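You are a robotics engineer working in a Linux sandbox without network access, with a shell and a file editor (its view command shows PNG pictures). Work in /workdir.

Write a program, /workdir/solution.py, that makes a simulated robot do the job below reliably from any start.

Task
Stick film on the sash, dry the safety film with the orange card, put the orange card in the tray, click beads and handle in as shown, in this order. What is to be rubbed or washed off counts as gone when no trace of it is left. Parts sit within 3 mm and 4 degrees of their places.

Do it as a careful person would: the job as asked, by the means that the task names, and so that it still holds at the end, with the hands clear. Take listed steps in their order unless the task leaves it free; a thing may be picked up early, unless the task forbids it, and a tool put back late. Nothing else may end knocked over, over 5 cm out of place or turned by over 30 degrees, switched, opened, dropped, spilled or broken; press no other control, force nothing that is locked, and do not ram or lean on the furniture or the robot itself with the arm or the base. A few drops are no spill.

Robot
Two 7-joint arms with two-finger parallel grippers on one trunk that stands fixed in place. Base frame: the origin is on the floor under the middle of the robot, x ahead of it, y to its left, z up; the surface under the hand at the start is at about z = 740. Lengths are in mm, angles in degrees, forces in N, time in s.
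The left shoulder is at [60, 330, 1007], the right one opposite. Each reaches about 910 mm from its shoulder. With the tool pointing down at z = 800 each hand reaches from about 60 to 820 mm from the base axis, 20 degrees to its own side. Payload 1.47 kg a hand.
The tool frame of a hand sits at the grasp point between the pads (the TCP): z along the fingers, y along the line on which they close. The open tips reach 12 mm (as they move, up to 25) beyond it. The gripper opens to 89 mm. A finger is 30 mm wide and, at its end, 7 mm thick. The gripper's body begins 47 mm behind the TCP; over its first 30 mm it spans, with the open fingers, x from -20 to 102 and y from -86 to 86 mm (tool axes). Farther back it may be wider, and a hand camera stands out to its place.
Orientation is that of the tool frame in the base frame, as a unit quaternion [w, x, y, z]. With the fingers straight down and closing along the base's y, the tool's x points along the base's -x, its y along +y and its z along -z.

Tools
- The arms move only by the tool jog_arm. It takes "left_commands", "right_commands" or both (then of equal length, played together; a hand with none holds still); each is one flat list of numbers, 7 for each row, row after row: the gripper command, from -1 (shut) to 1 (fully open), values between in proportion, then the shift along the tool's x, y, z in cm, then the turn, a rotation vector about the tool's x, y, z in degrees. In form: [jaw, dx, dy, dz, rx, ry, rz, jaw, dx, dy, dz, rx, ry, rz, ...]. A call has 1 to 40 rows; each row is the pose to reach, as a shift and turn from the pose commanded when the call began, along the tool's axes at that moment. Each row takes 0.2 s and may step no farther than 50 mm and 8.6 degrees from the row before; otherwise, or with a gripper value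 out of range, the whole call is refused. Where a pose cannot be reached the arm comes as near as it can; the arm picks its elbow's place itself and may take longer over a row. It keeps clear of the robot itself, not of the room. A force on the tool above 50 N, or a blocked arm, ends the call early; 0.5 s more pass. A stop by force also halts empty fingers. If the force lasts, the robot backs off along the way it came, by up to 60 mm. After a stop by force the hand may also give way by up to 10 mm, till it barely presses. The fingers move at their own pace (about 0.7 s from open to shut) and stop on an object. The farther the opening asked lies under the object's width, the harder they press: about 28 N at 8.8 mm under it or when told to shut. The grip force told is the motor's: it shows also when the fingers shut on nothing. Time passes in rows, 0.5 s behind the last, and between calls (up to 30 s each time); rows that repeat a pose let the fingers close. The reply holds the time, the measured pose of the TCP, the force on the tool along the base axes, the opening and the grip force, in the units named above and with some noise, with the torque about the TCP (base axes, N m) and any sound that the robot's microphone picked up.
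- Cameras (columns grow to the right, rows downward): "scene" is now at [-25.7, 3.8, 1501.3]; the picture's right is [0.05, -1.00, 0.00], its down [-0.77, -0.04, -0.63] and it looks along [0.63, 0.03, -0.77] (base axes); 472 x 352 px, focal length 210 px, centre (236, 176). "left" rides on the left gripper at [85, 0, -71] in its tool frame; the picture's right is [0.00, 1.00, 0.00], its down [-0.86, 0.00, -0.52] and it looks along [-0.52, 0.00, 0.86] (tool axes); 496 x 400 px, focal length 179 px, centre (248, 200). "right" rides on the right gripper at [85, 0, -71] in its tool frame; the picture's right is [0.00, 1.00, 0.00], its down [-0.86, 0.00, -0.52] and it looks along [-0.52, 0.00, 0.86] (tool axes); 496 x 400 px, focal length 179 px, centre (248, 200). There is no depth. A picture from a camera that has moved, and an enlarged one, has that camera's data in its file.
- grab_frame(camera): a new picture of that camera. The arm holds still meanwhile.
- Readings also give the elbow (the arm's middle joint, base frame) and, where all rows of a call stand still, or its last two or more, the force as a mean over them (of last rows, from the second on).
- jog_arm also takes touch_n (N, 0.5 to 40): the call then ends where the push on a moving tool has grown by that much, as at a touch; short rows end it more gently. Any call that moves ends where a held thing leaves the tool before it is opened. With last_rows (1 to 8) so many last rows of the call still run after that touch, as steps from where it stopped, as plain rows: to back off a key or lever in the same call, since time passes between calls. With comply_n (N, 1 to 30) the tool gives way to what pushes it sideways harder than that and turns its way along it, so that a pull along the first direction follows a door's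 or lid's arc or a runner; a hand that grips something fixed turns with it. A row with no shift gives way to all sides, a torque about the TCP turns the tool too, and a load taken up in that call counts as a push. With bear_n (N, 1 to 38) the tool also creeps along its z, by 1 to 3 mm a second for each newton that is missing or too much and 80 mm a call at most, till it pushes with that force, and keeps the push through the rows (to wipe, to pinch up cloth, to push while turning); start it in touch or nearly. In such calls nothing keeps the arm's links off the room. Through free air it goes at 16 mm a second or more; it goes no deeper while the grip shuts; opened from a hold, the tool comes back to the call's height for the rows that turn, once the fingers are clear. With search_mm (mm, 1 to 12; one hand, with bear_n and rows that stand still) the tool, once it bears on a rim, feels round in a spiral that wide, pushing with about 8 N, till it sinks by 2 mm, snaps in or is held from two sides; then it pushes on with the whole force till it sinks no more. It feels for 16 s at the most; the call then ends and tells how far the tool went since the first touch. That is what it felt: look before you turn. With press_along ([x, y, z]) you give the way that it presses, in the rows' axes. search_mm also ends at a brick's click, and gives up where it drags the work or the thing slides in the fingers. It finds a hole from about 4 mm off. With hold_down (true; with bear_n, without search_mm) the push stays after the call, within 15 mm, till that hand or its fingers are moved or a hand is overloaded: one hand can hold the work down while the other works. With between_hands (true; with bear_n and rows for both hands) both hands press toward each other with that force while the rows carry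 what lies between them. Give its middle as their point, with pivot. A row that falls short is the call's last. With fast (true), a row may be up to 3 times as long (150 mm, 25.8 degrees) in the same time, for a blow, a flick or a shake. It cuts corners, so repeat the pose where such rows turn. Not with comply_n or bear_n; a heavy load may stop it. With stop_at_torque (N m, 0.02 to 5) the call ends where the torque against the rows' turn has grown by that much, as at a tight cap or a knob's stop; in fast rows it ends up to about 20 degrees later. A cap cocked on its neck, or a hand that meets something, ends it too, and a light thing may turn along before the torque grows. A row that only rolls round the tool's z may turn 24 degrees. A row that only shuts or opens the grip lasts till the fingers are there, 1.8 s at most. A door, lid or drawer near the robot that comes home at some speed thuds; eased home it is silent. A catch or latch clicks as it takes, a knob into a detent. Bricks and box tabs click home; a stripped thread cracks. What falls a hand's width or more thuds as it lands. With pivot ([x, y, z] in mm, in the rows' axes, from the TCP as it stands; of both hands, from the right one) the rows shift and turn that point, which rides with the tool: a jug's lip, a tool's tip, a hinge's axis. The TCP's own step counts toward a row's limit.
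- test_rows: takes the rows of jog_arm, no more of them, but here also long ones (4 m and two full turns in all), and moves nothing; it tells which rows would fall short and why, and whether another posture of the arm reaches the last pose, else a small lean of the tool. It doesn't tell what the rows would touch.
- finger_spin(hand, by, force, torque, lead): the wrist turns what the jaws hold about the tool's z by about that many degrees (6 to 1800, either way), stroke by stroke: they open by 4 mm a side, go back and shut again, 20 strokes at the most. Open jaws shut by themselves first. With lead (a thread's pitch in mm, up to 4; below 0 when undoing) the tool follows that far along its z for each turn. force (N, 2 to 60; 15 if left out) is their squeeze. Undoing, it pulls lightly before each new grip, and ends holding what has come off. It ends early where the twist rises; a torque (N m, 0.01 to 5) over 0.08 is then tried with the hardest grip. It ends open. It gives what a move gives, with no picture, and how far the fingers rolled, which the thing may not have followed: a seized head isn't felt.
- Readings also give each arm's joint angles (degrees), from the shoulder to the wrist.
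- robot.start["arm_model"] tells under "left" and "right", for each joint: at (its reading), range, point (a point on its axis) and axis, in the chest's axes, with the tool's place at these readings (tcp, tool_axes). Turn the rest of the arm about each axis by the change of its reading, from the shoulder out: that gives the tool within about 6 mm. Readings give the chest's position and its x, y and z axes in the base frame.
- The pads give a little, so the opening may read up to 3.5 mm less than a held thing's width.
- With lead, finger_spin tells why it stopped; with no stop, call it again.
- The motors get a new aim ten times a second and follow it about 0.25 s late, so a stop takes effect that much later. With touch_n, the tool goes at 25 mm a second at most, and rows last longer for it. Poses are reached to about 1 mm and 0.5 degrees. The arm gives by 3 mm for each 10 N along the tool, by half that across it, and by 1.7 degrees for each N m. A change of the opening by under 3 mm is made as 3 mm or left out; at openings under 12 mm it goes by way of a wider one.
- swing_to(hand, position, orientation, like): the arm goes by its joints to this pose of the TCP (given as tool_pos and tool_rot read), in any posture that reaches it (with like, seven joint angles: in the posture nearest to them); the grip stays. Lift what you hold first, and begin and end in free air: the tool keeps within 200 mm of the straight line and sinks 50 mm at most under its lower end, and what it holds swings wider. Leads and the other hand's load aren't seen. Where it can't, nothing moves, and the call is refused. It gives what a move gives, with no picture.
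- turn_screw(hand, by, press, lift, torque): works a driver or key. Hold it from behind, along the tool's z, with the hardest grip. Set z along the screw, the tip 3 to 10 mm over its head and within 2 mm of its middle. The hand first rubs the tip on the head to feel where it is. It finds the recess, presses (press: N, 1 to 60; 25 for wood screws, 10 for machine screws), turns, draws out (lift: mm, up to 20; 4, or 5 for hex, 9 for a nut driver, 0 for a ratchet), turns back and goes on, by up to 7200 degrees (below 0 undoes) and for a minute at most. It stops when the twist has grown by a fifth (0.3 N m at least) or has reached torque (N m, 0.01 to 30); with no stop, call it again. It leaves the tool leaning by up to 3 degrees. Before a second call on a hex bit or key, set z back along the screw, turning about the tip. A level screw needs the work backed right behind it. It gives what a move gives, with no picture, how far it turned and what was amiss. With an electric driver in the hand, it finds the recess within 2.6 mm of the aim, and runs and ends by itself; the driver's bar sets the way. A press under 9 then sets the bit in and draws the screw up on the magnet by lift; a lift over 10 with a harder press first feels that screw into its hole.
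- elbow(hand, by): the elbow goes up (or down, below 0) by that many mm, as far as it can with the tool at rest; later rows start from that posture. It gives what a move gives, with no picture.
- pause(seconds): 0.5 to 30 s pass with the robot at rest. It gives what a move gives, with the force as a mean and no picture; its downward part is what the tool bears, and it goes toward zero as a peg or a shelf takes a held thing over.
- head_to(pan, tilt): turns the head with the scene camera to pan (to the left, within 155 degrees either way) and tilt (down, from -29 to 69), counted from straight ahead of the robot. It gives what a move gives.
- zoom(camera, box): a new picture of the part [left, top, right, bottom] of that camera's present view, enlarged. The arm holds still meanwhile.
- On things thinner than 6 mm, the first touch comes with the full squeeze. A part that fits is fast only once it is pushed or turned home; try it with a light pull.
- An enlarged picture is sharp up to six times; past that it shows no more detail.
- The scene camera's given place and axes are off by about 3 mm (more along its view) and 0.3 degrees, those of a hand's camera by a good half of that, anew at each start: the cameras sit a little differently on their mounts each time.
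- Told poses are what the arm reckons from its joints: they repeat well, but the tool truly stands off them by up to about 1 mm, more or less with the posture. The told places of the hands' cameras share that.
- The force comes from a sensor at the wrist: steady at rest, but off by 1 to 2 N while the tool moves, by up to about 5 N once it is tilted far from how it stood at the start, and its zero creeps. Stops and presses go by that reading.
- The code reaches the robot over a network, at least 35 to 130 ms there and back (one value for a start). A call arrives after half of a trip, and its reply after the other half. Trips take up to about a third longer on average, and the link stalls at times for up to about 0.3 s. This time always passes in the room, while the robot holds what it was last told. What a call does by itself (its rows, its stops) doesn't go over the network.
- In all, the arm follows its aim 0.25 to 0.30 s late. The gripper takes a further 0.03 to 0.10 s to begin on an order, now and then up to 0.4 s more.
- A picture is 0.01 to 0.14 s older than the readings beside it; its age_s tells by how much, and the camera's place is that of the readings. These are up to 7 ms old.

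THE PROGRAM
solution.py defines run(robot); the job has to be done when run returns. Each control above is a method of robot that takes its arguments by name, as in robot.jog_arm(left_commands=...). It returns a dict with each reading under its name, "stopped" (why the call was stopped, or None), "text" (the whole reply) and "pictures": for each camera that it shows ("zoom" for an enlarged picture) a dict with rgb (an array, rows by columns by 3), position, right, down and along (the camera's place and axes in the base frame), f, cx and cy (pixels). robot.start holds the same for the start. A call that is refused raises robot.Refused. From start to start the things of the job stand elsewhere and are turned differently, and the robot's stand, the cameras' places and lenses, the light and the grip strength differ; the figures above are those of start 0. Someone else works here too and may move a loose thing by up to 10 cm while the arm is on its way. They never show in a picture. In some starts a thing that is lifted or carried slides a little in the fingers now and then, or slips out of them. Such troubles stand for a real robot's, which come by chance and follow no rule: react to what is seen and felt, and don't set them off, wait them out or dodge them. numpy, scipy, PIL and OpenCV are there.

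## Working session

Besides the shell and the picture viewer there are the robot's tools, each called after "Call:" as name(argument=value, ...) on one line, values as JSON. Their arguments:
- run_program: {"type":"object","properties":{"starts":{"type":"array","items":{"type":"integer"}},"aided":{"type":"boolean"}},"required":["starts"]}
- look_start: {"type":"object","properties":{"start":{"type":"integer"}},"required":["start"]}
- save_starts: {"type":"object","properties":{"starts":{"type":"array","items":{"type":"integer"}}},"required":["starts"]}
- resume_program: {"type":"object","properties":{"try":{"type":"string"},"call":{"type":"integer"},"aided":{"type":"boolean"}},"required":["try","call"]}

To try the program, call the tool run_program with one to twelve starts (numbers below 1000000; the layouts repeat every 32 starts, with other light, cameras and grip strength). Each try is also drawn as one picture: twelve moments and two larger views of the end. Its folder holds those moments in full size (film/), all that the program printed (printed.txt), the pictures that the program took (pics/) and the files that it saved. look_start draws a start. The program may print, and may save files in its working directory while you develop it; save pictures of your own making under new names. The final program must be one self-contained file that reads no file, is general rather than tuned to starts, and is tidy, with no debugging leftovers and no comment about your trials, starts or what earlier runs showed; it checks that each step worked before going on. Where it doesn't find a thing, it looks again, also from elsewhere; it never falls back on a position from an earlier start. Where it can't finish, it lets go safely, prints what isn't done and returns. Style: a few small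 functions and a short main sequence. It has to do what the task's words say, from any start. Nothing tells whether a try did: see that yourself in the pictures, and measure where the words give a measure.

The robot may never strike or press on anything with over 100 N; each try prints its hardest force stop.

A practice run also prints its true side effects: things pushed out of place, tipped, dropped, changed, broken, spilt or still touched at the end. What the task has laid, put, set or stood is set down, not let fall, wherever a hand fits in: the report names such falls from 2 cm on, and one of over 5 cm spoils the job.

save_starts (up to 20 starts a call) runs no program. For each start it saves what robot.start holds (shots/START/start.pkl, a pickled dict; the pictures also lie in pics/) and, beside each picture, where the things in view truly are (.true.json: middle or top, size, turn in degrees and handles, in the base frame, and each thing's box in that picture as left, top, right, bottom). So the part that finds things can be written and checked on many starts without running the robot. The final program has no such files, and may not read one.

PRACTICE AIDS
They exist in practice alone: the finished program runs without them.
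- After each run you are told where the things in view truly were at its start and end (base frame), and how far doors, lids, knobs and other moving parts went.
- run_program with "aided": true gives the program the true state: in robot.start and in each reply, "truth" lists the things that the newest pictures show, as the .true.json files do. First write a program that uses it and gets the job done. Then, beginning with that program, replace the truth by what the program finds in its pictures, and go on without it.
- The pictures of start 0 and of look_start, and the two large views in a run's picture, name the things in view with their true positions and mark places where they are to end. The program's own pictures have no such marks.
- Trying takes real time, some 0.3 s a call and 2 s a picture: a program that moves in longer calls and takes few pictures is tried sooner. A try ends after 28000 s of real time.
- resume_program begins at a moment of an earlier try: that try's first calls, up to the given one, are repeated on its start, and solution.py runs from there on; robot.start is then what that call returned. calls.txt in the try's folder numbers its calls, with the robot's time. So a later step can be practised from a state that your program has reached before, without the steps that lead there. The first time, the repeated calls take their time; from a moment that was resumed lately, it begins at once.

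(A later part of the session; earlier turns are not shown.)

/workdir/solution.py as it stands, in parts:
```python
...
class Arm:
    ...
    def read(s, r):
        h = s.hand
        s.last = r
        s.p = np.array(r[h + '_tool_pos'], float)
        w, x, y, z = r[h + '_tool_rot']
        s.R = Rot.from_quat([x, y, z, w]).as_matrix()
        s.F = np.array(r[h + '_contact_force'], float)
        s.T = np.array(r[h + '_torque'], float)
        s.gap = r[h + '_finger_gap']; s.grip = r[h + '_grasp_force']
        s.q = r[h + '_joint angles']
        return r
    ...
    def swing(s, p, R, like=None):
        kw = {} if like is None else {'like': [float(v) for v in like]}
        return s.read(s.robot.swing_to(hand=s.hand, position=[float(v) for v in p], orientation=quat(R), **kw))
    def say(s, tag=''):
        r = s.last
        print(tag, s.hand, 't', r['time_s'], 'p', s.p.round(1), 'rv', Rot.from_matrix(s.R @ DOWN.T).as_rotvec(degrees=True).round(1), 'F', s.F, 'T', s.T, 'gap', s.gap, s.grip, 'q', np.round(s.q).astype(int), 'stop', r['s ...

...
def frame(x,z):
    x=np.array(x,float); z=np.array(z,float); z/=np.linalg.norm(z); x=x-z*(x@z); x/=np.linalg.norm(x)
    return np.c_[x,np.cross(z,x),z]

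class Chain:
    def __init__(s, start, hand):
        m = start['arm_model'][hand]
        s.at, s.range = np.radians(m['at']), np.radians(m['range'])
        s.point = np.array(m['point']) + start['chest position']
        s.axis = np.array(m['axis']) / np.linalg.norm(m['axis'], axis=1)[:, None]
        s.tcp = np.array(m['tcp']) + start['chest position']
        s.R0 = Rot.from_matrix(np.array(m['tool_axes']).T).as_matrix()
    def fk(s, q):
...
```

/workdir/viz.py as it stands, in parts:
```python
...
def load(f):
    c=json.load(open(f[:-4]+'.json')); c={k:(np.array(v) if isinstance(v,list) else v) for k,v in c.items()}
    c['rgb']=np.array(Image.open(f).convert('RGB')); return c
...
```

View /workdir/tmp/m.png

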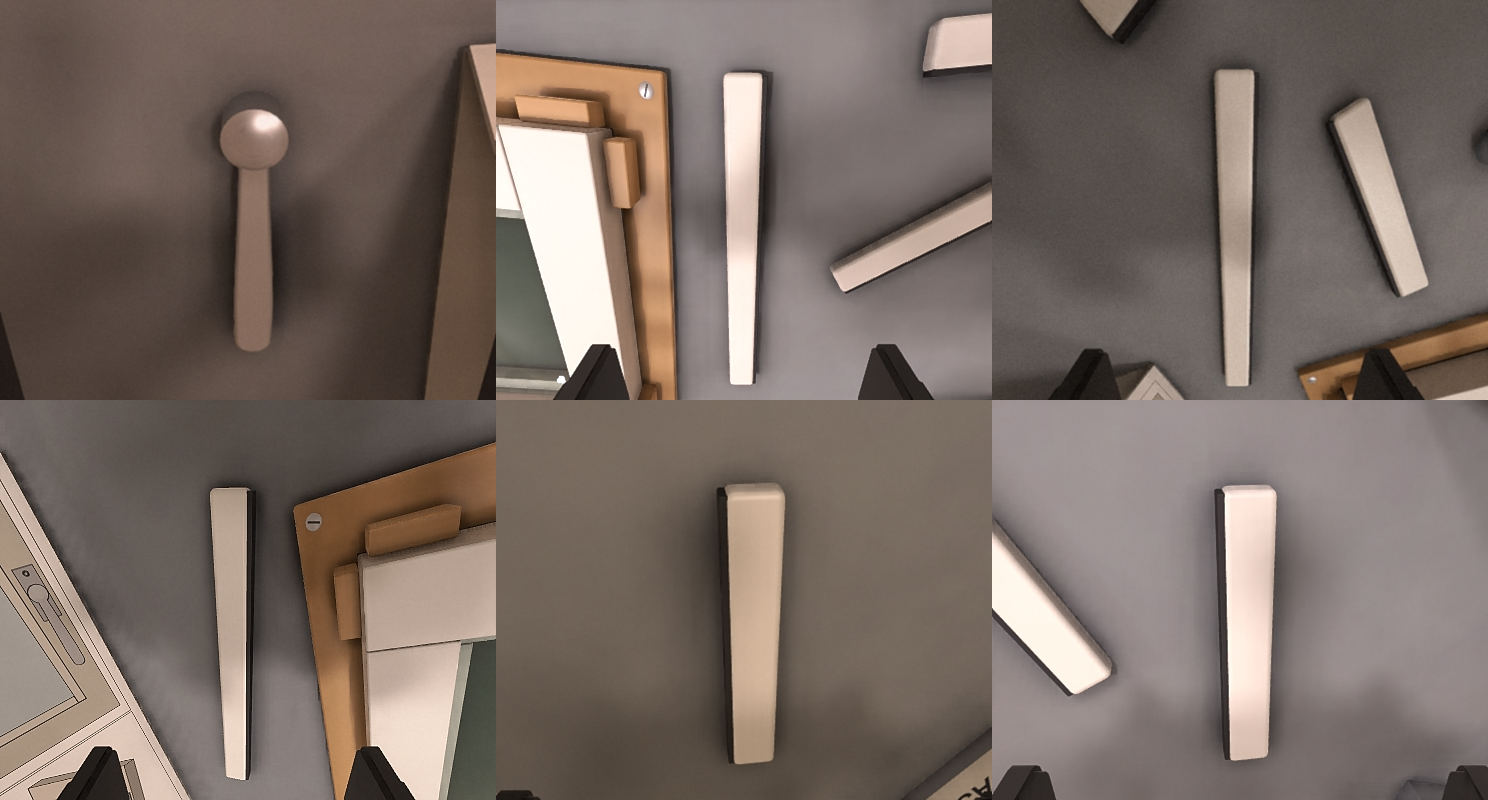

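```bash
cd /workdir; for r in 012 013 014 015; do echo "#### $r"; sed -n '/^def run/,$p' runs/${r}_start0/solution.py; done
```

```text
#### 012
def run(robot):
    L,Rr=Arm(robot,'left'),Arm(robot,'right')
    sw(Rr,V(660,-300,900),rx(30)@rz(-90)@rz(180)@DOWN); Rr.say()
    A=40; R=pinchR(A)
    y=282
    H=V(621.3,y,790.3)
    def shot(P=V(590,-100,800)): 
        r=robot.zoom(camera='right',box=[100,60,396,298]); robot.grab_frame(camera='left')
        print([t for t in r['truth'] if 'film' in t['name']])
    p=tcp(H-R[:,2]*22,R); s=p-V(2,0,20)
    sw(L,s-R[:,2]*50+V(0,0,60),R); L.say()
    L.go(s-R[:,2]*35,R,gap=36)
    L.go(s,R,step=10); L.say()
    L.go(p,R,step=5); L.say()
    L.go(p,R,gap=0); L.say()
    for dz in (5,10,15,25):
        L.go(p+V(0,-dz*dz/130,dz),R,step=2.5); L.say(dz)
    L.go(p+V(0,-50,110),R,step=8); L.say()
    R2=pinchR(15)
    p=p+V(-54,-310,-23.8)
    tip=p+R[:,2]*24
    L.go(tcp(V(610,200,990),R2),R2,step=15); L.say()
    L.go(tcp(tip+V(10,-110,200),R2),R2,step=15); L.say(); shot()
    for a,pit in ((65,15),(50,15),(35,20),(20,28),(8,36),(0,40)):
        R2=pinchR(pit); a=np.radians(a)
        L.go(tcp(tip+V(10*np.sin(a),-170*(1-np.cos(a))-12*np.sin(a),170*np.sin(a)),R2),R2,step=8); L.say(); shot()
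#### 013
def run(robot):
    L,Rr=Arm(robot,'left'),Arm(robot,'right')
    A=40; R=pinchR(A)
    H=V(621.3-54,282-310,766.5)
    def shot(P=V(590,-100,800)): 
        r=robot.zoom(camera='right',box=[130,90,330,251])
        print([t for t in r['truth'] if 'film' in t['name']])
    for dz in (12,7,4):
        p=tcp(H+V(0,0,dz)-R[:,2]*22,R)
        L.go(p,R,step=3); L.say(dz); shot()
    L.go(p,R,gap=12); L.say('open'); shot()
    for d in (10,20,30,50):
        L.go(p-R[:,2]*d,R,step=3); L.say(d); shot()
    L.go(p+V(-60,100,130),R); shot()
    Rr.go(V(590,-100,900),rz(180)@DOWN); zoom_at(Rr,V(590,-100,770),120)
#### 014
def run(robot):
    L,Rr=Arm(robot,'left'),Arm(robot,'right')
    def shot(): 
        r=robot.zoom(camera='right',box=[130,90,330,251])
        print([t for t in r['truth'] if 'film' in t['name'] or 'card' in t['name']])
    R=rz(180)@DOWN
    Rr.go(V(535,-35,850),R,gap=0)
    Rr.go(V(535,-35,785),R,touch_n=4); Rr.say()
    Rr.go(V(535,-35,850),R)
    Rr.go(V(660,-300,900),rx(30)@rz(-90)@rz(180)@DOWN,gap=89); shot()
    R=pinchR(90)
    sw(L,V(465,135,900),R); L.go(V(465,135,860),R,gap=30)
    zoom_at(L,V(465,135,800),60)
    L.go(V(465,135,818),R,step=10); L.say()
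    L.go(gap=0); L.say(); zoom_at(L,V(465,135,800),80)
    L.go(V(465,135,920),R,step=15); L.say(); shot()
    # edge along x, leaning toward +y
    R=rx(-25)@rz(180)@DOWN
    def at(e): return e-R[:,2]*69
    L.go(at(V(590,-170,820)),R); L.say()
    L.go(at(V(590,-170,755)),R,touch_n=3); L.say(); shot()
    r=L.go(L.p+V(0,145,0),R,step=8,bear_n=6,press_along=[float(v) for v in L.R.T@V(0,0,-1)]); L.say(); print(r['text'][-200:]); shot()
    L.go(L.p+V(0,40,60)); shot()
#### 015
def run(robot):
    L,Rr=Arm(robot,'left'),Arm(robot,'right')
    def shot(): 
        r=robot.zoom(camera='scene',box=[135,155,215,215]); tr(r,'card','drip')
    T=V(512,312,744); Y=rz(-12)
    def ori(p): return Y@rx(p-90)@rz(180)@DOWN
    R=ori(42); e=T+Y@V(0,-45,0)
    L.go(V(520,150,900)); L.go(e+V(0,0,60)-R[:,2]*69,R); L.say()
    L.go(e+V(0,0,-5)-R[:,2]*69,R,touch_n=2); L.say(); shot()
    L.go(gap=26); L.say(); shot()
    def at(p,u,h,g=26):
        R=ori(p); tip=T+Y@V(0,u,h)   # lower finger's inner tip corner
        side=R[:,1]*np.sign(R[2,1])
        return tip+side*g/2-R[:,2]*22,R
    for a in ((50,5,17),(60,18,10),(65,28,7),(65,36,7)):
        L.go(*at(*a),step=4); L.say(a); shot()
    L.go(L.p+V(0,0,120)); shot()
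```

```bash
mkdir -p /workdir/src; cd /workdir; cat > src/1_base.py <<'E'
"""Glaze a small sash: stick the film on, dry it with the card, put the card in the tray,
then click in the four beads and the handle.

Lengths are in mm, angles in degrees. A pose on the bench is (x, y, yaw) in the base frame.
"""
import cv2
import numpy as np
from scipy.ndimage import gaussian_filter1d
from scipy.spatial.transform import Rotation

TABLE, GLASS, RIM, LINER_TOP, CARD_TOP, SPINDLE_TOP = 740, 766.5, 778.3, 790.3, 821, 795
LONG, SHORT, BEAD_WIDTH, BEAD_HEIGHT = 199, 116, 11, 20
SPINDLE = (-88, -40)        # on the sash
TIP = 24                    # from the TCP to the shut fingertips
CARD_EDGE = 69              # from the TCP to the wiping edge of the held card
WRIST = 247                 # from the TCP back to the wrist
REACH = 700                 # from shoulder to wrist, with some bend left in the elbow


class Failed(Exception):
    """A step did not work out."""


def check(condition, trouble):
    if not condition:
        raise Failed(trouble)


# ---------------------------------------------------------------- geometry

def vec(*values):
    return np.array(values, float)


def turn(axis, angle):
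    return cv2.Rodrigues(np.radians(angle) * np.asarray(axis, float))[0]


def rx(angle):
    return turn((1, 0, 0), angle)


def ry(angle):
    return turn((0, 1, 0), angle)


def rz(angle):
    return turn((0, 0, 1), angle)


UP = vec(0, 0, 1)
CAMERA, CAMERA_AXES = vec(85, 0, -71), ry(-31) @ rz(90)


def down(yaw):
    """Tool pointing straight down, with its camera on the side that yaw points to."""
    return rz(yaw) @ rx(180)


def on(pose, x, y, z):
    """Base-frame point at (x, y) of a thing's own frame and at height z."""
    return vec(*pose[:2], 0) + rz(pose[2]) @ vec(x, y, z)


def project(camera, points):
    ray = np.asarray(points) - camera['position']
    scale = camera['f'] / (ray @ camera['along'])
    return np.stack([camera['cx'] + scale * (ray @ camera['right']),
                     camera['cy'] + scale * (ray @ camera['down'])], -1)


# ---------------------------------------------------------------- arms

class Chain:
    """Kinematics of one arm, used to choose postures away from the joint limits."""

    def __init__(self, start, hand):
        model = start['arm_model'][hand]
        self.at, self.limits = np.array(model['at']), np.array(model['range'])
        self.points = np.array(model['point']) + start['chest position']
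        self.axes = np.array(model['axis']) / np.linalg.norm(model['axis'], axis=1)[:, None]
        self.tcp = np.array(model['tcp']) + start['chest position']
        self.tool = Rotation.from_matrix(np.transpose(model['tool_axes'])).as_matrix()

    def forward(self, q):
        R, shift, points, axes = np.eye(3), np.zeros(3), [], []
        for point, axis, angle in zip(self.points, self.axes, q - self.at):
            points.append(R @ point + shift)
            axes.append(R @ axis)
            R = R @ turn(axis, angle)
            shift = points[-1] - R @ point
        return R @ self.tcp + shift, R @ self.tool, np.array(points), np.array(axes)

    def solve(self, p, R, q):
        rest = q * [1, 1, 1, 1, 0, 1, 0]
        for k in range(60):
            p_now, R_now, points, axes = self.forward(q)
            miss = np.r_[(p - p_now) / 300, cv2.Rodrigues(R @ R_now.T)[0].ravel()]
            J = np.vstack([np.cross(axes, p_now - points).T / 300, axes.T])
            inverse = J.T @ np.linalg.inv(J @ J.T + 1e-3 * np.eye(6))
            step = np.degrees(inverse @ miss) + (k < 40) * .3 * (np.eye(7) - inverse @ J) @ (rest - q)
            q = np.clip(q + step / max(1, np.abs(step).max() / 23), self.limits[:, 0] + 3, self.limits[:, 1] - 3)
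        return q, 300 * np.linalg.norm(miss)

    def posture(self, p, R, near):
        """Cost and joint angles of the most comfortable posture for a tool pose."""
        options = []
        for seed in [vec(20, 0, 0, 105, q5, 75, q7) for q5 in (0, 80, -80) for q7 in (-120, 0, 120)]:
            q, miss = self.solve(p, R, seed)
            margin = np.abs(q[:, None] - self.limits).min()
            options.append((100 * miss + .3 * np.abs(q[[1, 2, 4]]).sum() + 5 * max(0, 30 - margin)
                            + .1 * np.abs(q - near).sum(), q))
        return min(options, key=lambda option: option[0])


class Arm:
    """One arm, moved in base-frame poses. Both arms share `readings`, the newest reply."""

    def __init__(self, robot, hand, readings):
        self.robot, self.hand, self.readings = robot, hand, readings
        self.chain = Chain(robot.start, hand)
        self.shoulder = self.chain.points[0]
        self.opening, self.camera_shift, self.sash = 89, np.zeros(3), None

    def reading(self, name):
        return np.array(self.readings[f'{self.hand}_{name}'], float)

    p = property(lambda self: self.reading('tool_pos'))
    R = property(lambda self: Rotation.from_quat(np.roll(self.reading('tool_rot'), -1)).as_matrix())
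    gap = property(lambda self: float(self.reading('finger_gap')))

    def call(self, tool, **arguments):
        try:
            reply = getattr(self.robot, tool)(**arguments)
        except self.robot.Refused as refusal:
            raise Failed(f'{tool} was refused: {refusal}') from None
        self.readings.update(reply)
        return reply

    def jog(self, p, R, rows, **options):
        shift = self.R.T @ (p - self.p) / 10
        spin = Rotation.from_matrix(self.R.T @ R).as_rotvec(degrees=True)
        rows = min(40, int(max(rows, np.linalg.norm(spin) // 7.5 + 1)))
        commands = [[2 * self.opening / 89 - 1, *shift * k / rows, *spin * k / rows] for k in range(1, rows + 1)]
        return self.call('jog_arm', **{f'{self.hand}_commands': np.ravel(commands).tolist()}, **options)

    def go(self, p, R=None, step=35):
        """Move in a straight line through free air."""
        stopped = self.jog(p, self.R if R is None else R, np.linalg.norm(p - self.p) // step + 1)['stopped']
        check(not stopped, stopped)

    def feel(self, p, R=None, force=3):
        """Move slowly toward p. Tells whether something was touched on the way."""
        rows = np.linalg.norm(p - self.p) // 4 + 1
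        return bool(self.jog(p, self.R if R is None else R, rows, touch_n=force)['stopped'])

    def press(self, force, slide=(0, 0, 0), rows=8, **options):
        """Bear straight down, sliding if asked. Tells whether a click was heard."""
        along = (self.R.T @ -UP).tolist()
        reply = self.jog(self.p + slide, self.R, rows, bear_n=force, press_along=along, **options)
        return any(sound in str(reply.get('heard')) for sound in ('snap', 'click'))

    def grip(self, opening):
        self.opening = opening
        self.jog(self.p, self.R, 1)

    def holds(self, width, tolerance=2.5):
        return self.opening == 0 and abs(self.gap - width) < tolerance

    def posture(self, p, R):
        return self.chain.posture(p, R, self.reading('joint angles'))

    def swing(self, p, R):
        """Go by the joints to a pose high above the bench."""
        stopped = self.call('swing_to', hand=self.hand, position=p.tolist(), like=self.posture(p, R)[1].tolist(),
                            orientation=np.roll(Rotation.from_matrix(R).as_quat(), 1).tolist())['stopped']
        check(not stopped, stopped)

    def inward(self, p):
        """Level direction and distance from p to the shoulder."""
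        way = (self.shoulder - p) * (1, 1, 0)
        return way / np.linalg.norm(way), np.linalg.norm(way)

    def lean(self, tip, R):
        """R, leaned toward the shoulder as far as it takes to reach a point with the fingertips."""
        way, distance = self.inward(tip)
        angle = np.degrees(np.arcsin(np.clip((distance - REACH + 5) / (WRIST + TIP), 0, .7)))
        return turn(np.cross(UP, way), angle) @ R

    def rise(self, height=910):
        """Draw the hand up out of the work, and a little toward the shoulder if it is far out."""
        if self.p[2] < height - 5:
            self.go(self.p + 30 * UP)
            way, distance = self.inward(self.p)
            self.go(self.p + max(0, height - self.p[2]) * UP + np.clip(distance - 640, 0, 80) * way)

    def park(self):
        self.rise()
        self.swing(vec(300, np.sign(self.shoulder[1]) * 450, 1050), down(0))

    def picture(self, point, half):
        """Enlarged hand-camera picture of the level rectangle with the given half sides round a point."""
        right, below, along = (self.R @ CAMERA_AXES).T
        camera = dict(self.robot.start['pictures'][self.hand], position=self.p + self.R @ CAMERA,
                      right=right, down=below, along=along)
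        corners = project(camera, [point + vec(a * half[0], b * half[1], 0) for a in (-1, 1) for b in (-1, 1)])
        size = camera['rgb'].shape[1::-1]
        box = np.r_[np.clip(corners.min(0), 0, np.subtract(size, 80)), np.clip(corners.max(0), 80, size)]
        picture = self.call('zoom', camera=self.hand, box=box.astype(int).tolist())['pictures']['zoom']
        return dict(picture, position=picture['position'] + self.R @ self.camera_shift)

    def look_down(self, point, height, half, yaw=0):
        """Picture of a point from straight above it."""
        R = rz(yaw) @ ry(-12) @ down(0)
        self.rise()
        self.swing(point + height * UP - R @ CAMERA, R)
        self.go(point + height * UP - R @ CAMERA, R)
        return self.picture(point, half)


E
cat > src/2_vis.py <<'E'
# ---------------------------------------------------------------- finding things by their outlines

WHITE, BLUE, ORANGE, YELLOW = (0, .3, .7), (-1, 0, 1), (1, -1, 0), (0, 1.5, -1)


class Shape:
    """An outline at height z: sides of (x, y, outward normal) samples. In `colour`, a mix of the
    log colour channels, it is brighter inside than outside, or a bright line if `line` is set."""

    def __init__(self, sides, z, colour=WHITE, line=False):
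        self.sides, self.z, self.colour, self.line = sides, z, colour, line


def edge(a, b):
    a, b = vec(*a), vec(*b)
    length = np.linalg.norm(b - a)
    t = np.linspace(.12, .88, max(4, int(length / 4)))[:, None]
    return np.c_[a + t * (b - a), np.tile(vec(b[1] - a[1], a[0] - b[0]) / length, (len(t), 1))]


def arc(radius, first, last):
    t = np.radians(np.linspace(first, last, 8))
    return np.c_[radius * np.cos(t), radius * np.sin(t), np.cos(t), np.sin(t)]


def rectangle(dx, dy):
    corners = vec((1, -1), (1, 1), (-1, 1), (-1, -1)) * (dx / 2, dy / 2)
    return [edge(corners[k - 1], corners[k]) for k in range(4)]


FRAME = Shape(rectangle(210, 270), RIM)
LINER = Shape(rectangle(116, 208), LINER_TOP, YELLOW)
FILM = Shape(rectangle(136, 196.5), LINER_TOP, line=True)
CARD = Shape(rectangle(8, 100), CARD_TOP - 2, ORANGE)
CARD_ASLANT = Shape(rectangle(20, 98), CARD_TOP - 20, ORANGE)
TRAY = Shape(rectangle(140, 124), TABLE + 21, BLUE)
HANDLE = Shape([arc(10.5, -140, -20), arc(10.5, 20, 140), edge((-12, 4.4), (-80, 6.9)),
                edge((-80, -6.9), (-12, -4.4))], TABLE + 14.4)
BEADS = {length: [Shape(rectangle(length, 17.5), TABLE + 10), Shape(rectangle(length, BEAD_WIDTH), TABLE + 19)]
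         for length in (LONG, SHORT)}       # lying on its side, standing upright


def sample(picture, colour, points):
    """Log brightness in a colour at base-frame points; NaN where they are out of the picture."""
    image = np.log(picture['rgb'].astype(np.float32) + 12) @ np.float32(colour)
    pixels = (project(picture, points) - .5).astype(np.float32)
    return cv2.remap(image, pixels[..., 0], pixels[..., 1], cv2.INTER_LINEAR, borderValue=np.nan)


def grid(centre, half, z, step):
    x, y = np.meshgrid(*[np.arange(c - h, c + h, step) for c, h in zip(centre, half)], indexing='ij')
    return np.stack([x, y, np.full(x.shape, z)], -1)


def match(picture, shape, centre, half, yaws, step, allowed):
    """Best score (0 to 1) and pose of one shape in an area. Every side has to show for a high score."""
    pad = int(max(np.hypot(*side[:, :2].T).max() for side in shape.sides) / step) + 2
    points = grid(centre, np.add(half, pad * step), shape.z, step / 2)
    slope = np.nan_to_num(np.gradient(cv2.GaussianBlur(sample(picture, shape.colour, points), (7, 7), 1.5)[::2, ::2], step))
    gx, gy = slope / (np.hypot(*slope) + .015)
    points = points[::2, ::2][pad:-pad, pad:-pad]
    (n, m), mask, best = points.shape[:2], allowed(points), (-1, None)
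    for yaw in yaws:
        R, sides = rz(yaw)[:2, :2].T, []
        for side in shape.sides:
            side = side[::len(side) // 9 + 1]
            places = zip(np.rint(side[:, :2] @ R / step).astype(int) + pad, np.float32(side[:, 2:] @ R))
            sides.append(-sum(a * gx[i:i + n, j:j + m] + b * gy[i:i + n, j:j + m]
                              for (i, j), (a, b) in places) / len(side))
        score = (np.mean(sides, 0) + np.min(sides, 0)) / 2 * mask
        peak = np.unravel_index(np.argmax(score), score.shape)
        if score[peak] > best[0]:
            best = score[peak], vec(*points[peak][:2], yaw)
    return best


def search(picture, shapes, centre, half, yaws, step=2, allowed=lambda points: 1):
    """Pose and shape of the best match in an area, or (None, None) if nothing there fits."""
    (score, pose), shape = max(((match(picture, shape, centre, half, yaws, step, allowed), shape)
                                for shape in shapes), key=lambda found: found[0][0])
    return (pose, shape) if score > .62 else (None, None)


def refine(picture, shape, pose, reaches=(3, 1.5), scaled=False):
    """Pull an outline onto the nearest edges. Gives its pose and, if scaled, its apparent size."""
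    model, scale = np.vstack(shape.sides), 1
    share = np.concatenate([np.full(len(side), len(side) ** -.25) for side in shape.sides])
    for reach in reaches:
        R = rz(pose[2])[:, :2].T
        spokes, normals = scale * model[:, :2] @ R, model[:, 2:] @ R
        t = np.arange(-reach - 2, reach + 2.05, .1)
        profiles = sample(picture, shape.colour, (on(pose, 0, 0, shape.z) + spokes)[:, None] + normals[:, None] * t[:, None])
        edges = -np.nan_to_num(gaussian_filter1d(profiles, 6, order=1 + shape.line))[:, 20:-20]
        offsets, clear = t[20:-20][edges.argmax(1)], edges.max(1) > (.0003 if shape.line else .003)
        A = np.c_[normals[:, :2], np.radians(np.cross(spokes, normals)[:, 2]), scaled * (spokes * normals).sum(1)]
        misses = np.zeros(len(A))
        for _ in range(6):
            weights = share * clear / np.hypot(1, 4 * misses / reach)
            change = np.linalg.lstsq(A * weights[:, None], offsets * weights, rcond=1e-6)[0]
            misses = offsets - A @ change
        pose, scale = pose + change[:3], scale * (1 + change[3])
    return pose, scale


def find_sash(arm):
    """Rough pose of the sash, from the head camera."""
    for pan, tilt in ((0, 50), (-20, 45), (20, 55)):
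        arm.call('head_to', pan=pan, tilt=tilt)
        picture = arm.call('grab_frame', camera='scene')['pictures']['scene']
        pose, _ = search(picture, [FRAME], (600, -50), (200, 300), range(-21, 22, 3), step=3)
        if pose is not None:
            return pose
    raise Failed('the sash is not to be seen')


def measure_sash(arm, rough):
    """Look at the sash from two sides. That gives its pose and how the camera sits off its mount."""
    equations, values, yaws = [], [], []
    for yaw, height in ((0, 240), (-90 * np.sign(arm.shoulder[1]), 260)):
        picture = arm.look_down(on(rough, 0, 0, RIM), height, (125, 155), yaw)
        pose, _ = search(picture, [FRAME], rough, (30, 30), rough[2] + np.arange(-4, 5), step=3)
        check(pose is not None, 'the sash is not where the head camera saw it')
        pose, scale = refine(picture, FRAME, pose, (6, 3, 1.5), scaled=True)
        equations.append(np.c_[np.eye(3, 2), -arm.R])
        values += [*pose[:2], height * (1 - 1 / scale)]
        yaws.append(pose[2])
    solution = np.linalg.lstsq(np.vstack(equations), values, rcond=None)[0]
    arm.sash, arm.camera_shift = vec(*solution[:2], np.mean(yaws)), arm.camera_shift + solution[2:]


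def survey(arm, name, shapes, yaws, ignore=()):
    """Rough pose of a thing on this arm's side of the sash, looked for from one place after another."""
    def allowed(points):
        x, y, _ = np.moveaxis((points - on(arm.sash, 0, 0, 0)) @ rz(arm.sash[2]), -1, 0)
        free = ((np.abs(x) > 125) | (np.abs(y) > 155)) & (np.abs(y) < 600) & (x > -240)
        for pose in ignore:
            free &= np.linalg.norm(points[..., :2] - pose[:2], axis=-1) > 25
        return free

    for x, y in ((-40, 300), (110, 270), (-130, 130), (-100, 440), (100, 440), (100, 80)):
        spot = on(arm.sash, x, y * np.sign(arm.shoulder[1]), TABLE + 10)
        picture = arm.look_down(spot, 410, (230, 280))
        pose, shape = search(picture, shapes, spot, (230, 280), yaws, allowed=allowed)
        if pose is not None:
            return pose, shape
    raise Failed(f'the {name} is not to be seen')


def inspect(arm, name, shape, rough, half):
    """Exact pose of a thing, from close above its rough pose."""
    picture = arm.look_down(on(rough, 0, 0, shape.z), 230, half)
    pose, _ = search(picture, [shape], rough, (30, 30), rough[2] + np.arange(-6, 7))
    check(pose is not None, f'the {name} is no longer where it was seen')
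    return refine(picture, shape, pose)[0], picture


E
cat > src/3_film.py <<'E'
# ---------------------------------------------------------------- film

def film_grip(pose, z, pitch=40, offset=(0, 0, 0)):
    """Tool pose that holds the near left corner of a film which would lie flat at a pose and height."""
    tip = on(pose, -39.6, 72, z + 14.1) + rz(pose[2]) @ offset
    R = rz(pose[2]) @ ry(pitch - 90) @ down(90)
    return tip - TIP * R[:, 2], R


def find_film(arm):
    rough, _ = survey(arm, 'film', [LINER], range(-30, 31, 2))
    liner, picture = inspect(arm, 'film', LINER, rough, (105, 130))
    return refine(picture, FILM, vec(*on(liner, -16, 0, 0)[:2], liner[2]), (1.5, 1))[0]


def peel_film(arm):
    """Pinch the overhanging corner of the film and peel it off its liner."""
    film = find_film(arm)
    p, R = film_grip(film, LINER_TOP, offset=(-2, 0, -20))
    arm.grip(36)
    arm.swing(p - 50 * R[:, 2] + 80 * UP, R)
    arm.go(p - 35 * R[:, 2], R)
    arm.go(p, R, step=10)
    arm.go(*film_grip(film, LINER_TOP), step=5)
    arm.go(*film_grip(film, LINER_TOP))
    arm.grip(0)
    check(arm.holds(1, .85), 'the film is not between the fingers')
    for lift in (5, 10, 15, 25):
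        arm.go(*film_grip(film, LINER_TOP, offset=(0, -lift ** 2 / 130, lift)), step=2.5)
    arm.go(*film_grip(film, LINER_TOP, offset=(0, -50, 110)), step=8)
    arm.go(*film_grip(film, LINER_TOP, 15, (5, -82, 186)), step=15)
    check(arm.holds(1, .85), 'the film slipped out of the fingers')


def lay_film(arm):
    """Roll the hanging film out on the glass from right to left, then press the held corner down."""
    place = vec(*on(arm.sash, -2, -2, 0)[:2], arm.sash[2])
    arm.go(*film_grip(place, GLASS, 15, (10, -110, 200)), step=15)
    for angle, pitch in ((65, 15), (50, 15), (35, 20), (20, 28), (8, 36)):
        sin, cos = np.sin(np.radians(angle)), np.cos(np.radians(angle))
        arm.go(*film_grip(place, GLASS, pitch, (10 * sin, -170 * (1 - cos) - 12 * sin, 170 * sin)), step=8)
    for height in (12, 7):
        arm.go(*film_grip(place, GLASS + height), step=3)
    arm.grip(12)
    arm.go(arm.p - 50 * arm.R[:, 2], step=5)
    arm.rise()
    corner = on(arm.sash, -55, 65, GLASS + TIP)
    arm.grip(0)
    arm.swing(corner + 110 * UP, down(arm.sash[2]))
    arm.go(corner + 45 * UP)
    arm.feel(corner - 4 * UP, force=4)
    arm.rise()


def stick_film(arm):
    peel_film(arm)
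    lay_film(arm)
    arm.look_down(on(arm.sash, 0, 0, GLASS), 230, (85, 115))


# ---------------------------------------------------------------- card

def take_card(arm):
    rough, _ = survey(arm, 'card', [CARD, CARD_ASLANT], range(-30, 31, 2))
    card, _ = inspect(arm, 'card', CARD, rough, (50, 85))
    p, R = on(card, 0, 0, CARD_TOP - 3), rz(card[2]) @ ry(5) @ down(90)
    arm.grip(30)
    arm.swing(p - 110 * R[:, 2], R)
    arm.go(p - 35 * R[:, 2], R)
    check(not arm.feel(p, R), 'the fingers met something on their way to the card')
    arm.grip(0)
    check(arm.holds(7), 'the card is not between the fingers')
    arm.go(p - 110 * R[:, 2], R, step=15)


def wipe(arm):
    """Draw the card's edge over the whole film in overlapping strokes."""
    start = on(arm.sash, 15, -90, GLASS)
    lean = next((angle for angle in range(25, 45) if arm.inward(
        start + (WRIST + CARD_EDGE) * rx(-angle) @ UP)[1] < REACH), 45)
    R = rz(arm.sash[2]) @ rx(-lean) @ down(0)
    arm.swing(start + 100 * UP - CARD_EDGE * R[:, 2] + (0, 60, 0), R)
    for x in (15, -15):
        p = on(arm.sash, x, -90, GLASS) - CARD_EDGE * R[:, 2]
        arm.go(p + 25 * UP, R)
        check(arm.feel(p - 15 * UP, R) and arm.holds(7), 'the card did not meet the film')
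        arm.press(6, rz(arm.sash[2]) @ vec(0, 170, 0), rows=22)
        arm.go(arm.p + 30 * UP)
    arm.rise(960)


def dry_film(arm):
    take_card(arm)
    wipe(arm)
    arm.look_down(on(arm.sash, 0, 0, GLASS), 260, (85, 115))


def stow_card(arm):
    """Stand the card's edge in the tray and let its top down on the lower finger."""
    def slanted(pitch):
        return rz(tray[2]) @ rx(pitch - 90) @ down(0)

    tray, _ = survey(arm, 'tray', [TRAY], range(-90, 90, 3))
    tray, _ = inspect(arm, 'tray', TRAY, tray, (110, 110))
    R = slanted(42)
    p = on(tray, 0, -45, TABLE + 4) - CARD_EDGE * R[:, 2]
    arm.swing(p + 120 * UP, R)
    arm.go(p + 45 * UP, R)
    arm.picture(on(tray, 0, 0, TRAY.z), (90, 90))
    check(arm.feel(p - 12 * UP, R, force=2), 'the card did not meet the tray')
    arm.grip(26)
    for pitch, y, height in ((50, 5, 17), (60, 18, 10), (65, 28, 7), (65, 36, 7)):
        R = slanted(pitch)
        arm.go(on(tray, 0, y, TABLE + 4 + height) + R @ vec(0, 13, -22), R, step=4)
    arm.look_down(on(tray, 0, 0, TRAY.z), 230, (110, 110))


E
cat > src/4_beads.py <<'E'
# ---------------------------------------------------------------- picking parts off the table

def grasp_pose(arm, part, depth):
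    """Tool pose over a part's origin, with the lowest corner of the fingertips `depth` above the table."""
    options = []
    for yaw in (part[2], part[2] + 180):
        R = arm.lean(on(part, 0, 0, TABLE), down(yaw))
        tip = on(part, 0, 0, TABLE + depth + 15 * abs(R[2, 0]) + 17 * abs(R[2, 1]))
        p = tip + R[:, 2] * (tip[2] - TABLE - depth - 4) / R[2, 2] * (1, 1, 0) - TIP * R[:, 2]
        x, y, _ = (p + R @ CAMERA - on(arm.sash, 0, 0, 0)) @ rz(arm.sash[2])
        cramped = (x > 190 and y > -320) or y < -600
        options.append((arm.posture(p, R)[0] + 300 * cramped, p, R))
    return min(options, key=lambda option: option[0])[1:]


def hover(arm, name, shapes, part, depth):
    """Bring the open hand over a part, looking again until the part is seen right below it."""
    arm.grip(60)
    p, R = grasp_pose(arm, part, depth(shapes[0]))
    arm.swing(p - 130 * R[:, 2], R)
    for _ in range(4):
        arm.go(p - 65 * R[:, 2], R)
        half = np.abs(np.vstack(shapes[0].sides)[:, :2] @ rz(part[2])[:2, :2].T).max(0) + 25
        picture = arm.picture(on(part, 0, 0, shapes[0].z), half)
        seen, shape = search(picture, shapes, part, (20, 20), part[2] + np.arange(-8, 9), step=1.5)
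        check(seen is not None, f'the {name} is no longer where it was seen')
        seen = refine(picture, shape, seen)[0]
        moved, part = np.abs(seen - part).max(), seen
        p, turned = grasp_pose(arm, part, depth(shape))
        R = turned if turned[:, 0] @ R[:, 0] > 0 else turned @ rz(180)
        if moved < 6:
            break
    return part, shape, p, R


def drag_clear(arm, top, unloaded):
    """One finger has landed on something: slide the part away from it under the shut fingertips."""
    arm.press(10, rows=4)
    force, torque = arm.reading('contact_force'), 1000 * (arm.reading('torque') - unloaded)
    across = arm.R[:, 1] * (1, 1, 0)
    side = np.sign((torque - np.cross(TIP * arm.R[:, 2], force)) @ np.cross(across, UP))
    arm.go(arm.p - 30 * arm.R[:, 2])
    arm.grip(0)
    p = top - TIP * arm.R[:, 2]
    arm.go(p + 15 * UP)
    if arm.feel(p - 3 * UP):
        arm.press(3, -22 * side * across)


def pick(arm, name, shapes, yaws, depth, widths):
    """Find a part and lift it. Gives the pose it lay in, its shape and the tool pose that gripped it."""
    part, shape = survey(arm, name, shapes, yaws)
    part, shape, p, R = hover(arm, name, sorted(shapes, key=lambda other: other is not shape), part, depth)
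    width = widths[shapes.index(shape)]
    arm.grip(width + 9)
    arm.go(p - 25 * R[:, 2], R)
    unloaded = arm.reading('torque')
    if arm.feel(p, R) and arm.p[2] > p[2] + 2.5:
        drag_clear(arm, on(part, -25 * (shape is HANDLE), 0, shape.z), unloaded)
        raise Failed(f'there was no room for a finger beside the {name}')
    arm.grip(0)
    check(arm.holds(width), f'the {name} is not between the fingers')
    p, R = arm.p, arm.R
    arm.rise()
    return part, shape, p, R


def set_down(arm, p, R):
    """Lower what the hand holds onto the table under p, and let go."""
    arm.rise()
    arm.swing(vec(*p[:2], 900), R)
    arm.go(vec(*p[:2], TABLE + 70), R)
    arm.feel(vec(*p[:2], TABLE + 20), R)
    arm.grip(min(89, arm.gap + 12))
    arm.rise()


# ---------------------------------------------------------------- beads

def bead_slots(sash):
    """Length, pose and the side toward the glass of each bead, in the order of fitting."""
    return [(length, vec(*on(sash, x, y, 0)[:2], sash[2] + yaw), inner) for length, x, y, yaw, inner in (
        (LONG, 64.5, 0, -90, -1), (LONG, -64.5, 0, -90, 1), (SHORT, 0, 94.5, 0, -1), (SHORT, 0, -94.5, 0, 1))]


def bead_hold(arm, slot):
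    """How to hold a bead by its top so that a slot is in reach: the tool's pose from the bead's
    middle, and which end of the bead is toward the shoulder."""
    centre, along = on(slot, 0, 0, GLASS), rz(slot[2])[:, 0]
    near = np.sign(arm.inward(centre)[0] @ along)
    lean = next((angle for angle in range(20) if arm.inward(
        centre + near * along * (WRIST + 40) * np.sin(np.radians(angle)))[1] < REACH + 5), 20)
    R = ry(near * lean) @ down(0)
    depth = min(6, 7.5 - 15 * abs(R[2, 0]))
    return (BEAD_HEIGHT / 2 - depth) * UP - TIP * R[:, 2], R, near


def gasket_is_up(arm, middle, axes):
    """Whether the top of the bead in the left hand is darker than the table beneath it."""
    picture = arm.picture(middle + 35 * axes[:, 0], (40, 40))
    strip = sample(picture, WHITE, middle + grid((35, 0), (12, 22), BEAD_HEIGHT / 2, 1) @ axes.T)
    return np.nanmedian(strip[:, 20:25]) < np.nanmedian(strip[:, np.r_[:8, -8:0]])


def turn_bead(left, right, length, lying, picked, hold):
    """The left hand takes the bead by its end and rolls it gasket down; the right takes it by its top."""
    middle, axes = on(right.sash, -70, -270, 915), rz(-65)
    right.swing(middle + axes @ picked[0], axes @ picked[1])
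    right.go(middle + axes @ picked[0], axes @ picked[1])
    R = axes @ ry(90) @ rz(0)
    p = middle - (length / 2 - 25 + TIP) * axes[:, 0]
    left.grip(50)
    left.swing(p - 90 * R[:, 2] + 30 * UP, R)
    left.go(p - 40 * R[:, 2], R)
    check(not left.feel(p, R), 'the left hand met the end of the bead')
    left.grip(0)
    check(left.holds(right.gap, 3), 'the left hand missed the bead')
    right.grip(50)
    right.go(right.p + 35 * UP)
    top = middle + axes @ hold[0], axes @ hold[1]
    right.go(top[0] + 35 * UP, top[1])
    for rolls in ([90], [0, -90]) if lying else ([0], [-90, -180]):
        for roll in rolls:
            left.go(p, R @ rz(roll))
        left.go(p, R @ rz(roll))
        if not gasket_is_up(right, middle, axes):
            break
    else:
        raise Failed('the gasket of the bead cannot be made out')
    right.grip(36)
    right.go(*top, step=15)
    right.go(*top)
    right.grip(0)
    check(right.holds(BEAD_WIDTH), 'the right hand missed the bead')
    left.grip(44)
    left.go(p - 70 * R[:, 2])
    left.park()


def seat_bead(arm, length, slot, inner, hold):
    """Dip one end of the bead into the recess, feel for the end wall, level it, slide it to its
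    side wall and push. Tells whether it clicked."""
    offset, R, near = hold
    axes, wall = rz(slot[2]), RIM if length == LONG else GLASS + BEAD_HEIGHT
    tilt = turn(axes[:, 1], near * np.degrees(np.arctan(18 / (length - 18))))
    low_corner = on(slot, near * (length / 2 - 18), 6 * inner, wall - 9.5)
    p = low_corner + tilt @ axes @ (offset - vec(near * length / 2, 0, -BEAD_HEIGHT / 2))
    arm.swing(p + 90 * UP + 30 * arm.inward(p)[0], tilt @ axes @ R)
    arm.go(p + 20 * UP, tilt @ axes @ R)
    if arm.feel(p, tilt @ axes @ R):
        check(arm.p[2] < p[2] + 6, 'the bead landed on the frame')
        arm.go(arm.p + 1.5 * UP)
    check(arm.feel(arm.p + 36 * near * axes[:, 0]) and arm.holds(BEAD_WIDTH), 'the bead did not meet the end wall')
    pivot = on(slot, near * length / 2, 0, wall)
    arm.go(pivot + tilt.T @ (arm.p - pivot) - .3 * near * axes[:, 0], axes @ R, step=3)
    sideways = (on(slot, 0, -.5 * inner, 0) - arm.p) @ axes[:, 1]
    arm.feel(arm.p + sideways * axes[:, 1], axes @ R)
    arm.feel(arm.p - 14 * UP, axes @ R)
    return arm.press(26) or arm.press(30)


def press_home(arm, top, R):
    """Let go of a part and push on its top with the shut fingertips. Tells whether it clicked."""
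    arm.grip(arm.gap + 8)
    arm.go(arm.p + 20 * UP)
    arm.grip(0)
    arm.go(top + 8 * UP - TIP * R[:, 2], R)
    arm.feel(top - 4 * UP - TIP * R[:, 2], R)
    return arm.press(28) or arm.press(36)


def fit_bead(left, right, length, slot, inner):
    lying = BEADS[length][0]
    part, shape, p, R = pick(right, 'bead', BEADS[length], range(0, 180, 2),
                             lambda shape: 2 if shape is lying else 10, (BEAD_HEIGHT, BEAD_WIDTH))
    axes = rz(part[2] if rz(part[2])[:, 0] @ R[:, 0] > 0 else part[2] + 180)
    offset = axes.T @ (p - on(part, 0, 0, TABLE + (BEAD_WIDTH if shape is lying else BEAD_HEIGHT) / 2))
    hold = bead_hold(right, slot)
    turn_bead(left, right, length, shape is lying, (offset, axes.T @ R), hold)
    clicked = seat_bead(right, length, slot, inner, hold)
    clicked = clicked or press_home(right, on(slot, 0, 0, GLASS + BEAD_HEIGHT), right.R)
    right.grip(20)
    right.rise()
    check(clicked, 'the bead did not click in')


# ---------------------------------------------------------------- handle

def fit_handle(arm):
    """Grip the handle by its hub and push it onto the spindle, with the lever to the left."""
    for _ in range(2):
        handle, _, p, R = pick(arm, 'handle', [HANDLE], range(0, 360, 4), lambda shape: 4, (21,))
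        if R[2, 2] < -np.cos(np.radians(5)):
            break
        set_down(arm, on(arm.sash, -30, -330, 0), R)
    spin = rz(arm.sash[2] - 90 - handle[2])
    p = on(arm.sash, *SPINDLE, SPINDLE_TOP) + spin @ (p - on(handle, 0, 0, TABLE))
    arm.swing(p + 90 * UP, spin @ R)
    arm.go(p + 8 * UP, spin @ R)
    arm.go(p + 8 * UP, spin @ R)
    check(arm.feel(p - 16 * UP, spin @ R) and arm.holds(21), 'the handle did not meet the spindle')
    clicked = arm.press(20, search_mm=5) if arm.p[2] > p[2] - 4 else arm.press(20)
    clicked = clicked or press_home(arm, on(arm.sash, *SPINDLE, SPINDLE_TOP + 9), arm.R)
    arm.grip(27)
    arm.rise()
    check(clicked, 'the handle did not click on')


E
cat > src/5_main.py <<'E'
# ---------------------------------------------------------------- the job

def free_hands(left, right):
    pass


def run(robot):
    readings = dict(robot.start)
    left, right = Arm(robot, 'left', readings), Arm(robot, 'right', readings)
    right.park()
    left.park()
    rough = find_sash(left)
    if 'film' in STAGES:
        measure_sash(left, rough)
        stick_film(left)
    if 'card' in STAGES:
        dry_film(left)
        stow_card(left)
    left.park()
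    if 'beads' in STAGES:
        measure_sash(right, rough)
        for slot in bead_slots(right.sash):
            for _ in range(3):
                try:
                    fit_bead(left, right, *slot)
                    break
                except Failed as e:
                    print('FAILED', e)
                    if 'room' not in str(e): return
        for _ in range(3):
            try:
                fit_handle(right)
                break
            except Failed as e:
                print('FAILED', e)
                if 'room' not in str(e): return
        right.park()
E
cat > dev/hook.py <<'E'

import sys, time
LOG = open('log.txt', 'w')
def log(*a): print(*a, file=LOG, flush=True)
_call = Arm.call
def call(self, tool, **kw):
    who = [f.name for f in __import__('traceback').extract_stack()[-6:-1] if f.name not in ('run', 'call', 'jog', '<module>', '_run_code', '_run_module_as_main')]
    call.n += 1
    r = _call(self, tool, **kw)
    o = {k: v for k, v in kw.items() if k in ('touch_n', 'bear_n', 'search_mm')}
    if 'truth' in r and r.get('pictures'):
        log(call.n, '/'.join(who), 'TRUTH', [(t['name'], t.get('centre', t.get('top')), t['yaw'], t.get('tilt'), t.get('foot_top_z')) for t in r['truth'] if t['name'] in ('safety film', 'orange card', 'long bead', 'short bead', 'sash handle', 'tray')])
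    else:
        log(call.n, 't%.0f' % r['time_s'], self.hand[0], '/'.join(who), o or '', self.p.round(1), 'F', self.reading('contact_force').round(1), 'gap', self.gap, 'q', self.reading('joint angles').round().astype(int), r.get('heard') or '', (r['stopped'] or '')[:110])
    return r
call.n = 0
Arm.call = call
_match = match
def match(picture, shape, *a):
    r = _match(picture, shape, *a); log('      match %.2f' % r[0], r[1].round(1), shape.z); return r
_refine = refine
def refine(*a, **k):
    r = _refine(*a, **k); log('      refine', r[0].round(2), round(r[1], 4)); return r
np.set_printoptions(suppress=True, linewidth=200)
_run = run
def run(robot):
    try: _run(robot)
    except Failed as e: print('FAILED', e)
E
cat > build.sh <<'E'
#!/bin/bash
# build.sh            -> final program;   build.sh "film card beads" -> development build with log
cd /workdir
cat src/*.py > solution.py
if [ -n "$1" ]; then echo "STAGES='$1'" >> solution.py; cat dev/hook.py >> solution.py; fi
python3 -m pyflakes solution.py 2>/dev/null || python3 -m py_compile solution.py
E
chmod +x build.sh; ./build.sh beads; cat > tmp/k.py <<'E'
import pickle
exec(open('src/1_base.py').read())
np.set_printoptions(suppress=True,linewidth=200,precision=2)
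st=pickle.load(open('shots/0/start.pkl','rb'))
print(CAMERA_AXES.T, (ry(90))[:,0], (ry(90))[:,2])
L,R=Chain(st,'left'),Chain(st,'right')
home=vec(0,-45,-18,138,-12,85,-12)
for az in (-90,-65,-50):
  for x0,y0 in ((540,-150),(640,-150),(540,0),(640,0)):
    m=vec(x0-70,y0-270,915); ax=rz(az); Rl=ax@ry(90)
    out=[]
    for ln in (199,116):
        c,q=L.posture(m-(ln/2-1)*ax[:,0],Rl,home); out+=[round(c),q.round()]
    c,q=R.posture(m+20*UP,ax@down(0),home)
    print(az,x0,y0,*out,'R',q.round())
E
python3 tmp/k.py
```

```text
[[ 0.    1.    0.  ]
 [-0.86  0.   -0.52]
 [-0.52  0.    0.86]] [ 0.  0. -1.] [1. 0. 0.]
-90 540 -150 102 [  49.   81.  -21.   46.  -46.  -65. -129.] 107 [ 30.  59.  34.  75. 112.  39.  27.] R [ -1.  -7. -11. 130.  -2.  57.  79.]
-90 640 -150 106 [23. 68. 38. 62. 89. 40. 43.] 110 [29. 77. 43. 46. 78. 35. 51.] R [ 10.  11. -21. 109.   5.  60.  77.]
-90 540 0 85 [ 15.  34.  21. 114. 114.  63.  24.] 90 [ 18.  39.  24. 107. 116.  59.  24.] R [  8.  -8.   1. 132.   0.  57.  98.]
-90 640 0 90 [ 10.  48.  26.  93. 100.  59.  35.] 94 [ 13.  52.  29.  86. 100.  53.  36.] R [ 20.  10. -14. 110.   3.  60.  95.]
-65 540 -150 170 [ 16.  99.  83.  97. -15. -49.  98.] 179 [ 23. 100.  86.  84. -16. -43.  98.] R [  1.  -8. -13. 130.  -2.  57.  54.]
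-65 640 -150 97 [  71.   82.  -50.   66.   -3.  -57. -129.] 114 [  62.   90.  -52.   40.   -3.  -43. -126.] R [  8.  11. -19. 109.   4.  60.  52.]
-65 540 0 171 [ 28.  24.  20. 130. 160.  61.   1.] 166 [  84.   66.  -47.  110.   -4.  -80. -138.] R [  9.  -8.  -1. 132.  -0.  57.  73.]
-65 640 0 114 [ 23.  33.  19. 113. 148.  55.   8.] 121 [ 26.  39.  20. 103. 149.  50.   8.] R [ 18.  10. -12. 110.   2.  60.  70.]
-50 540 -150 122 [ 37.  83.  63.  84.  -0. -69. 118.] 105 [ 43.  86.  61.  69.   0. -60. 119.] R [  2.  -8. -14. 130.  -2.  57.  39.]
-50 640 -150 116 [ 32.  89.  68.  71.  -8. -54. 115.] 139 [ 42.  93.  69.  49.  -9. -43. 117.] R [  6.  11. -18. 109.   4.  60.  37.]
-50 540 0 183 [  6.  90.  73. 123. -12. -81. 105.] 156 [ 10.  88.  72. 113. -10. -75. 108.] R [ 10.  -8.  -2. 132.  -0.  57.  59.]
-50 640 0 135 [ -1.  93.  76. 113. -14. -64. 103.] 136 [  5.  94.  77. 102. -14. -59. 104.] R [ 17.  10. -11. 110.   2.  60.  55.]
```

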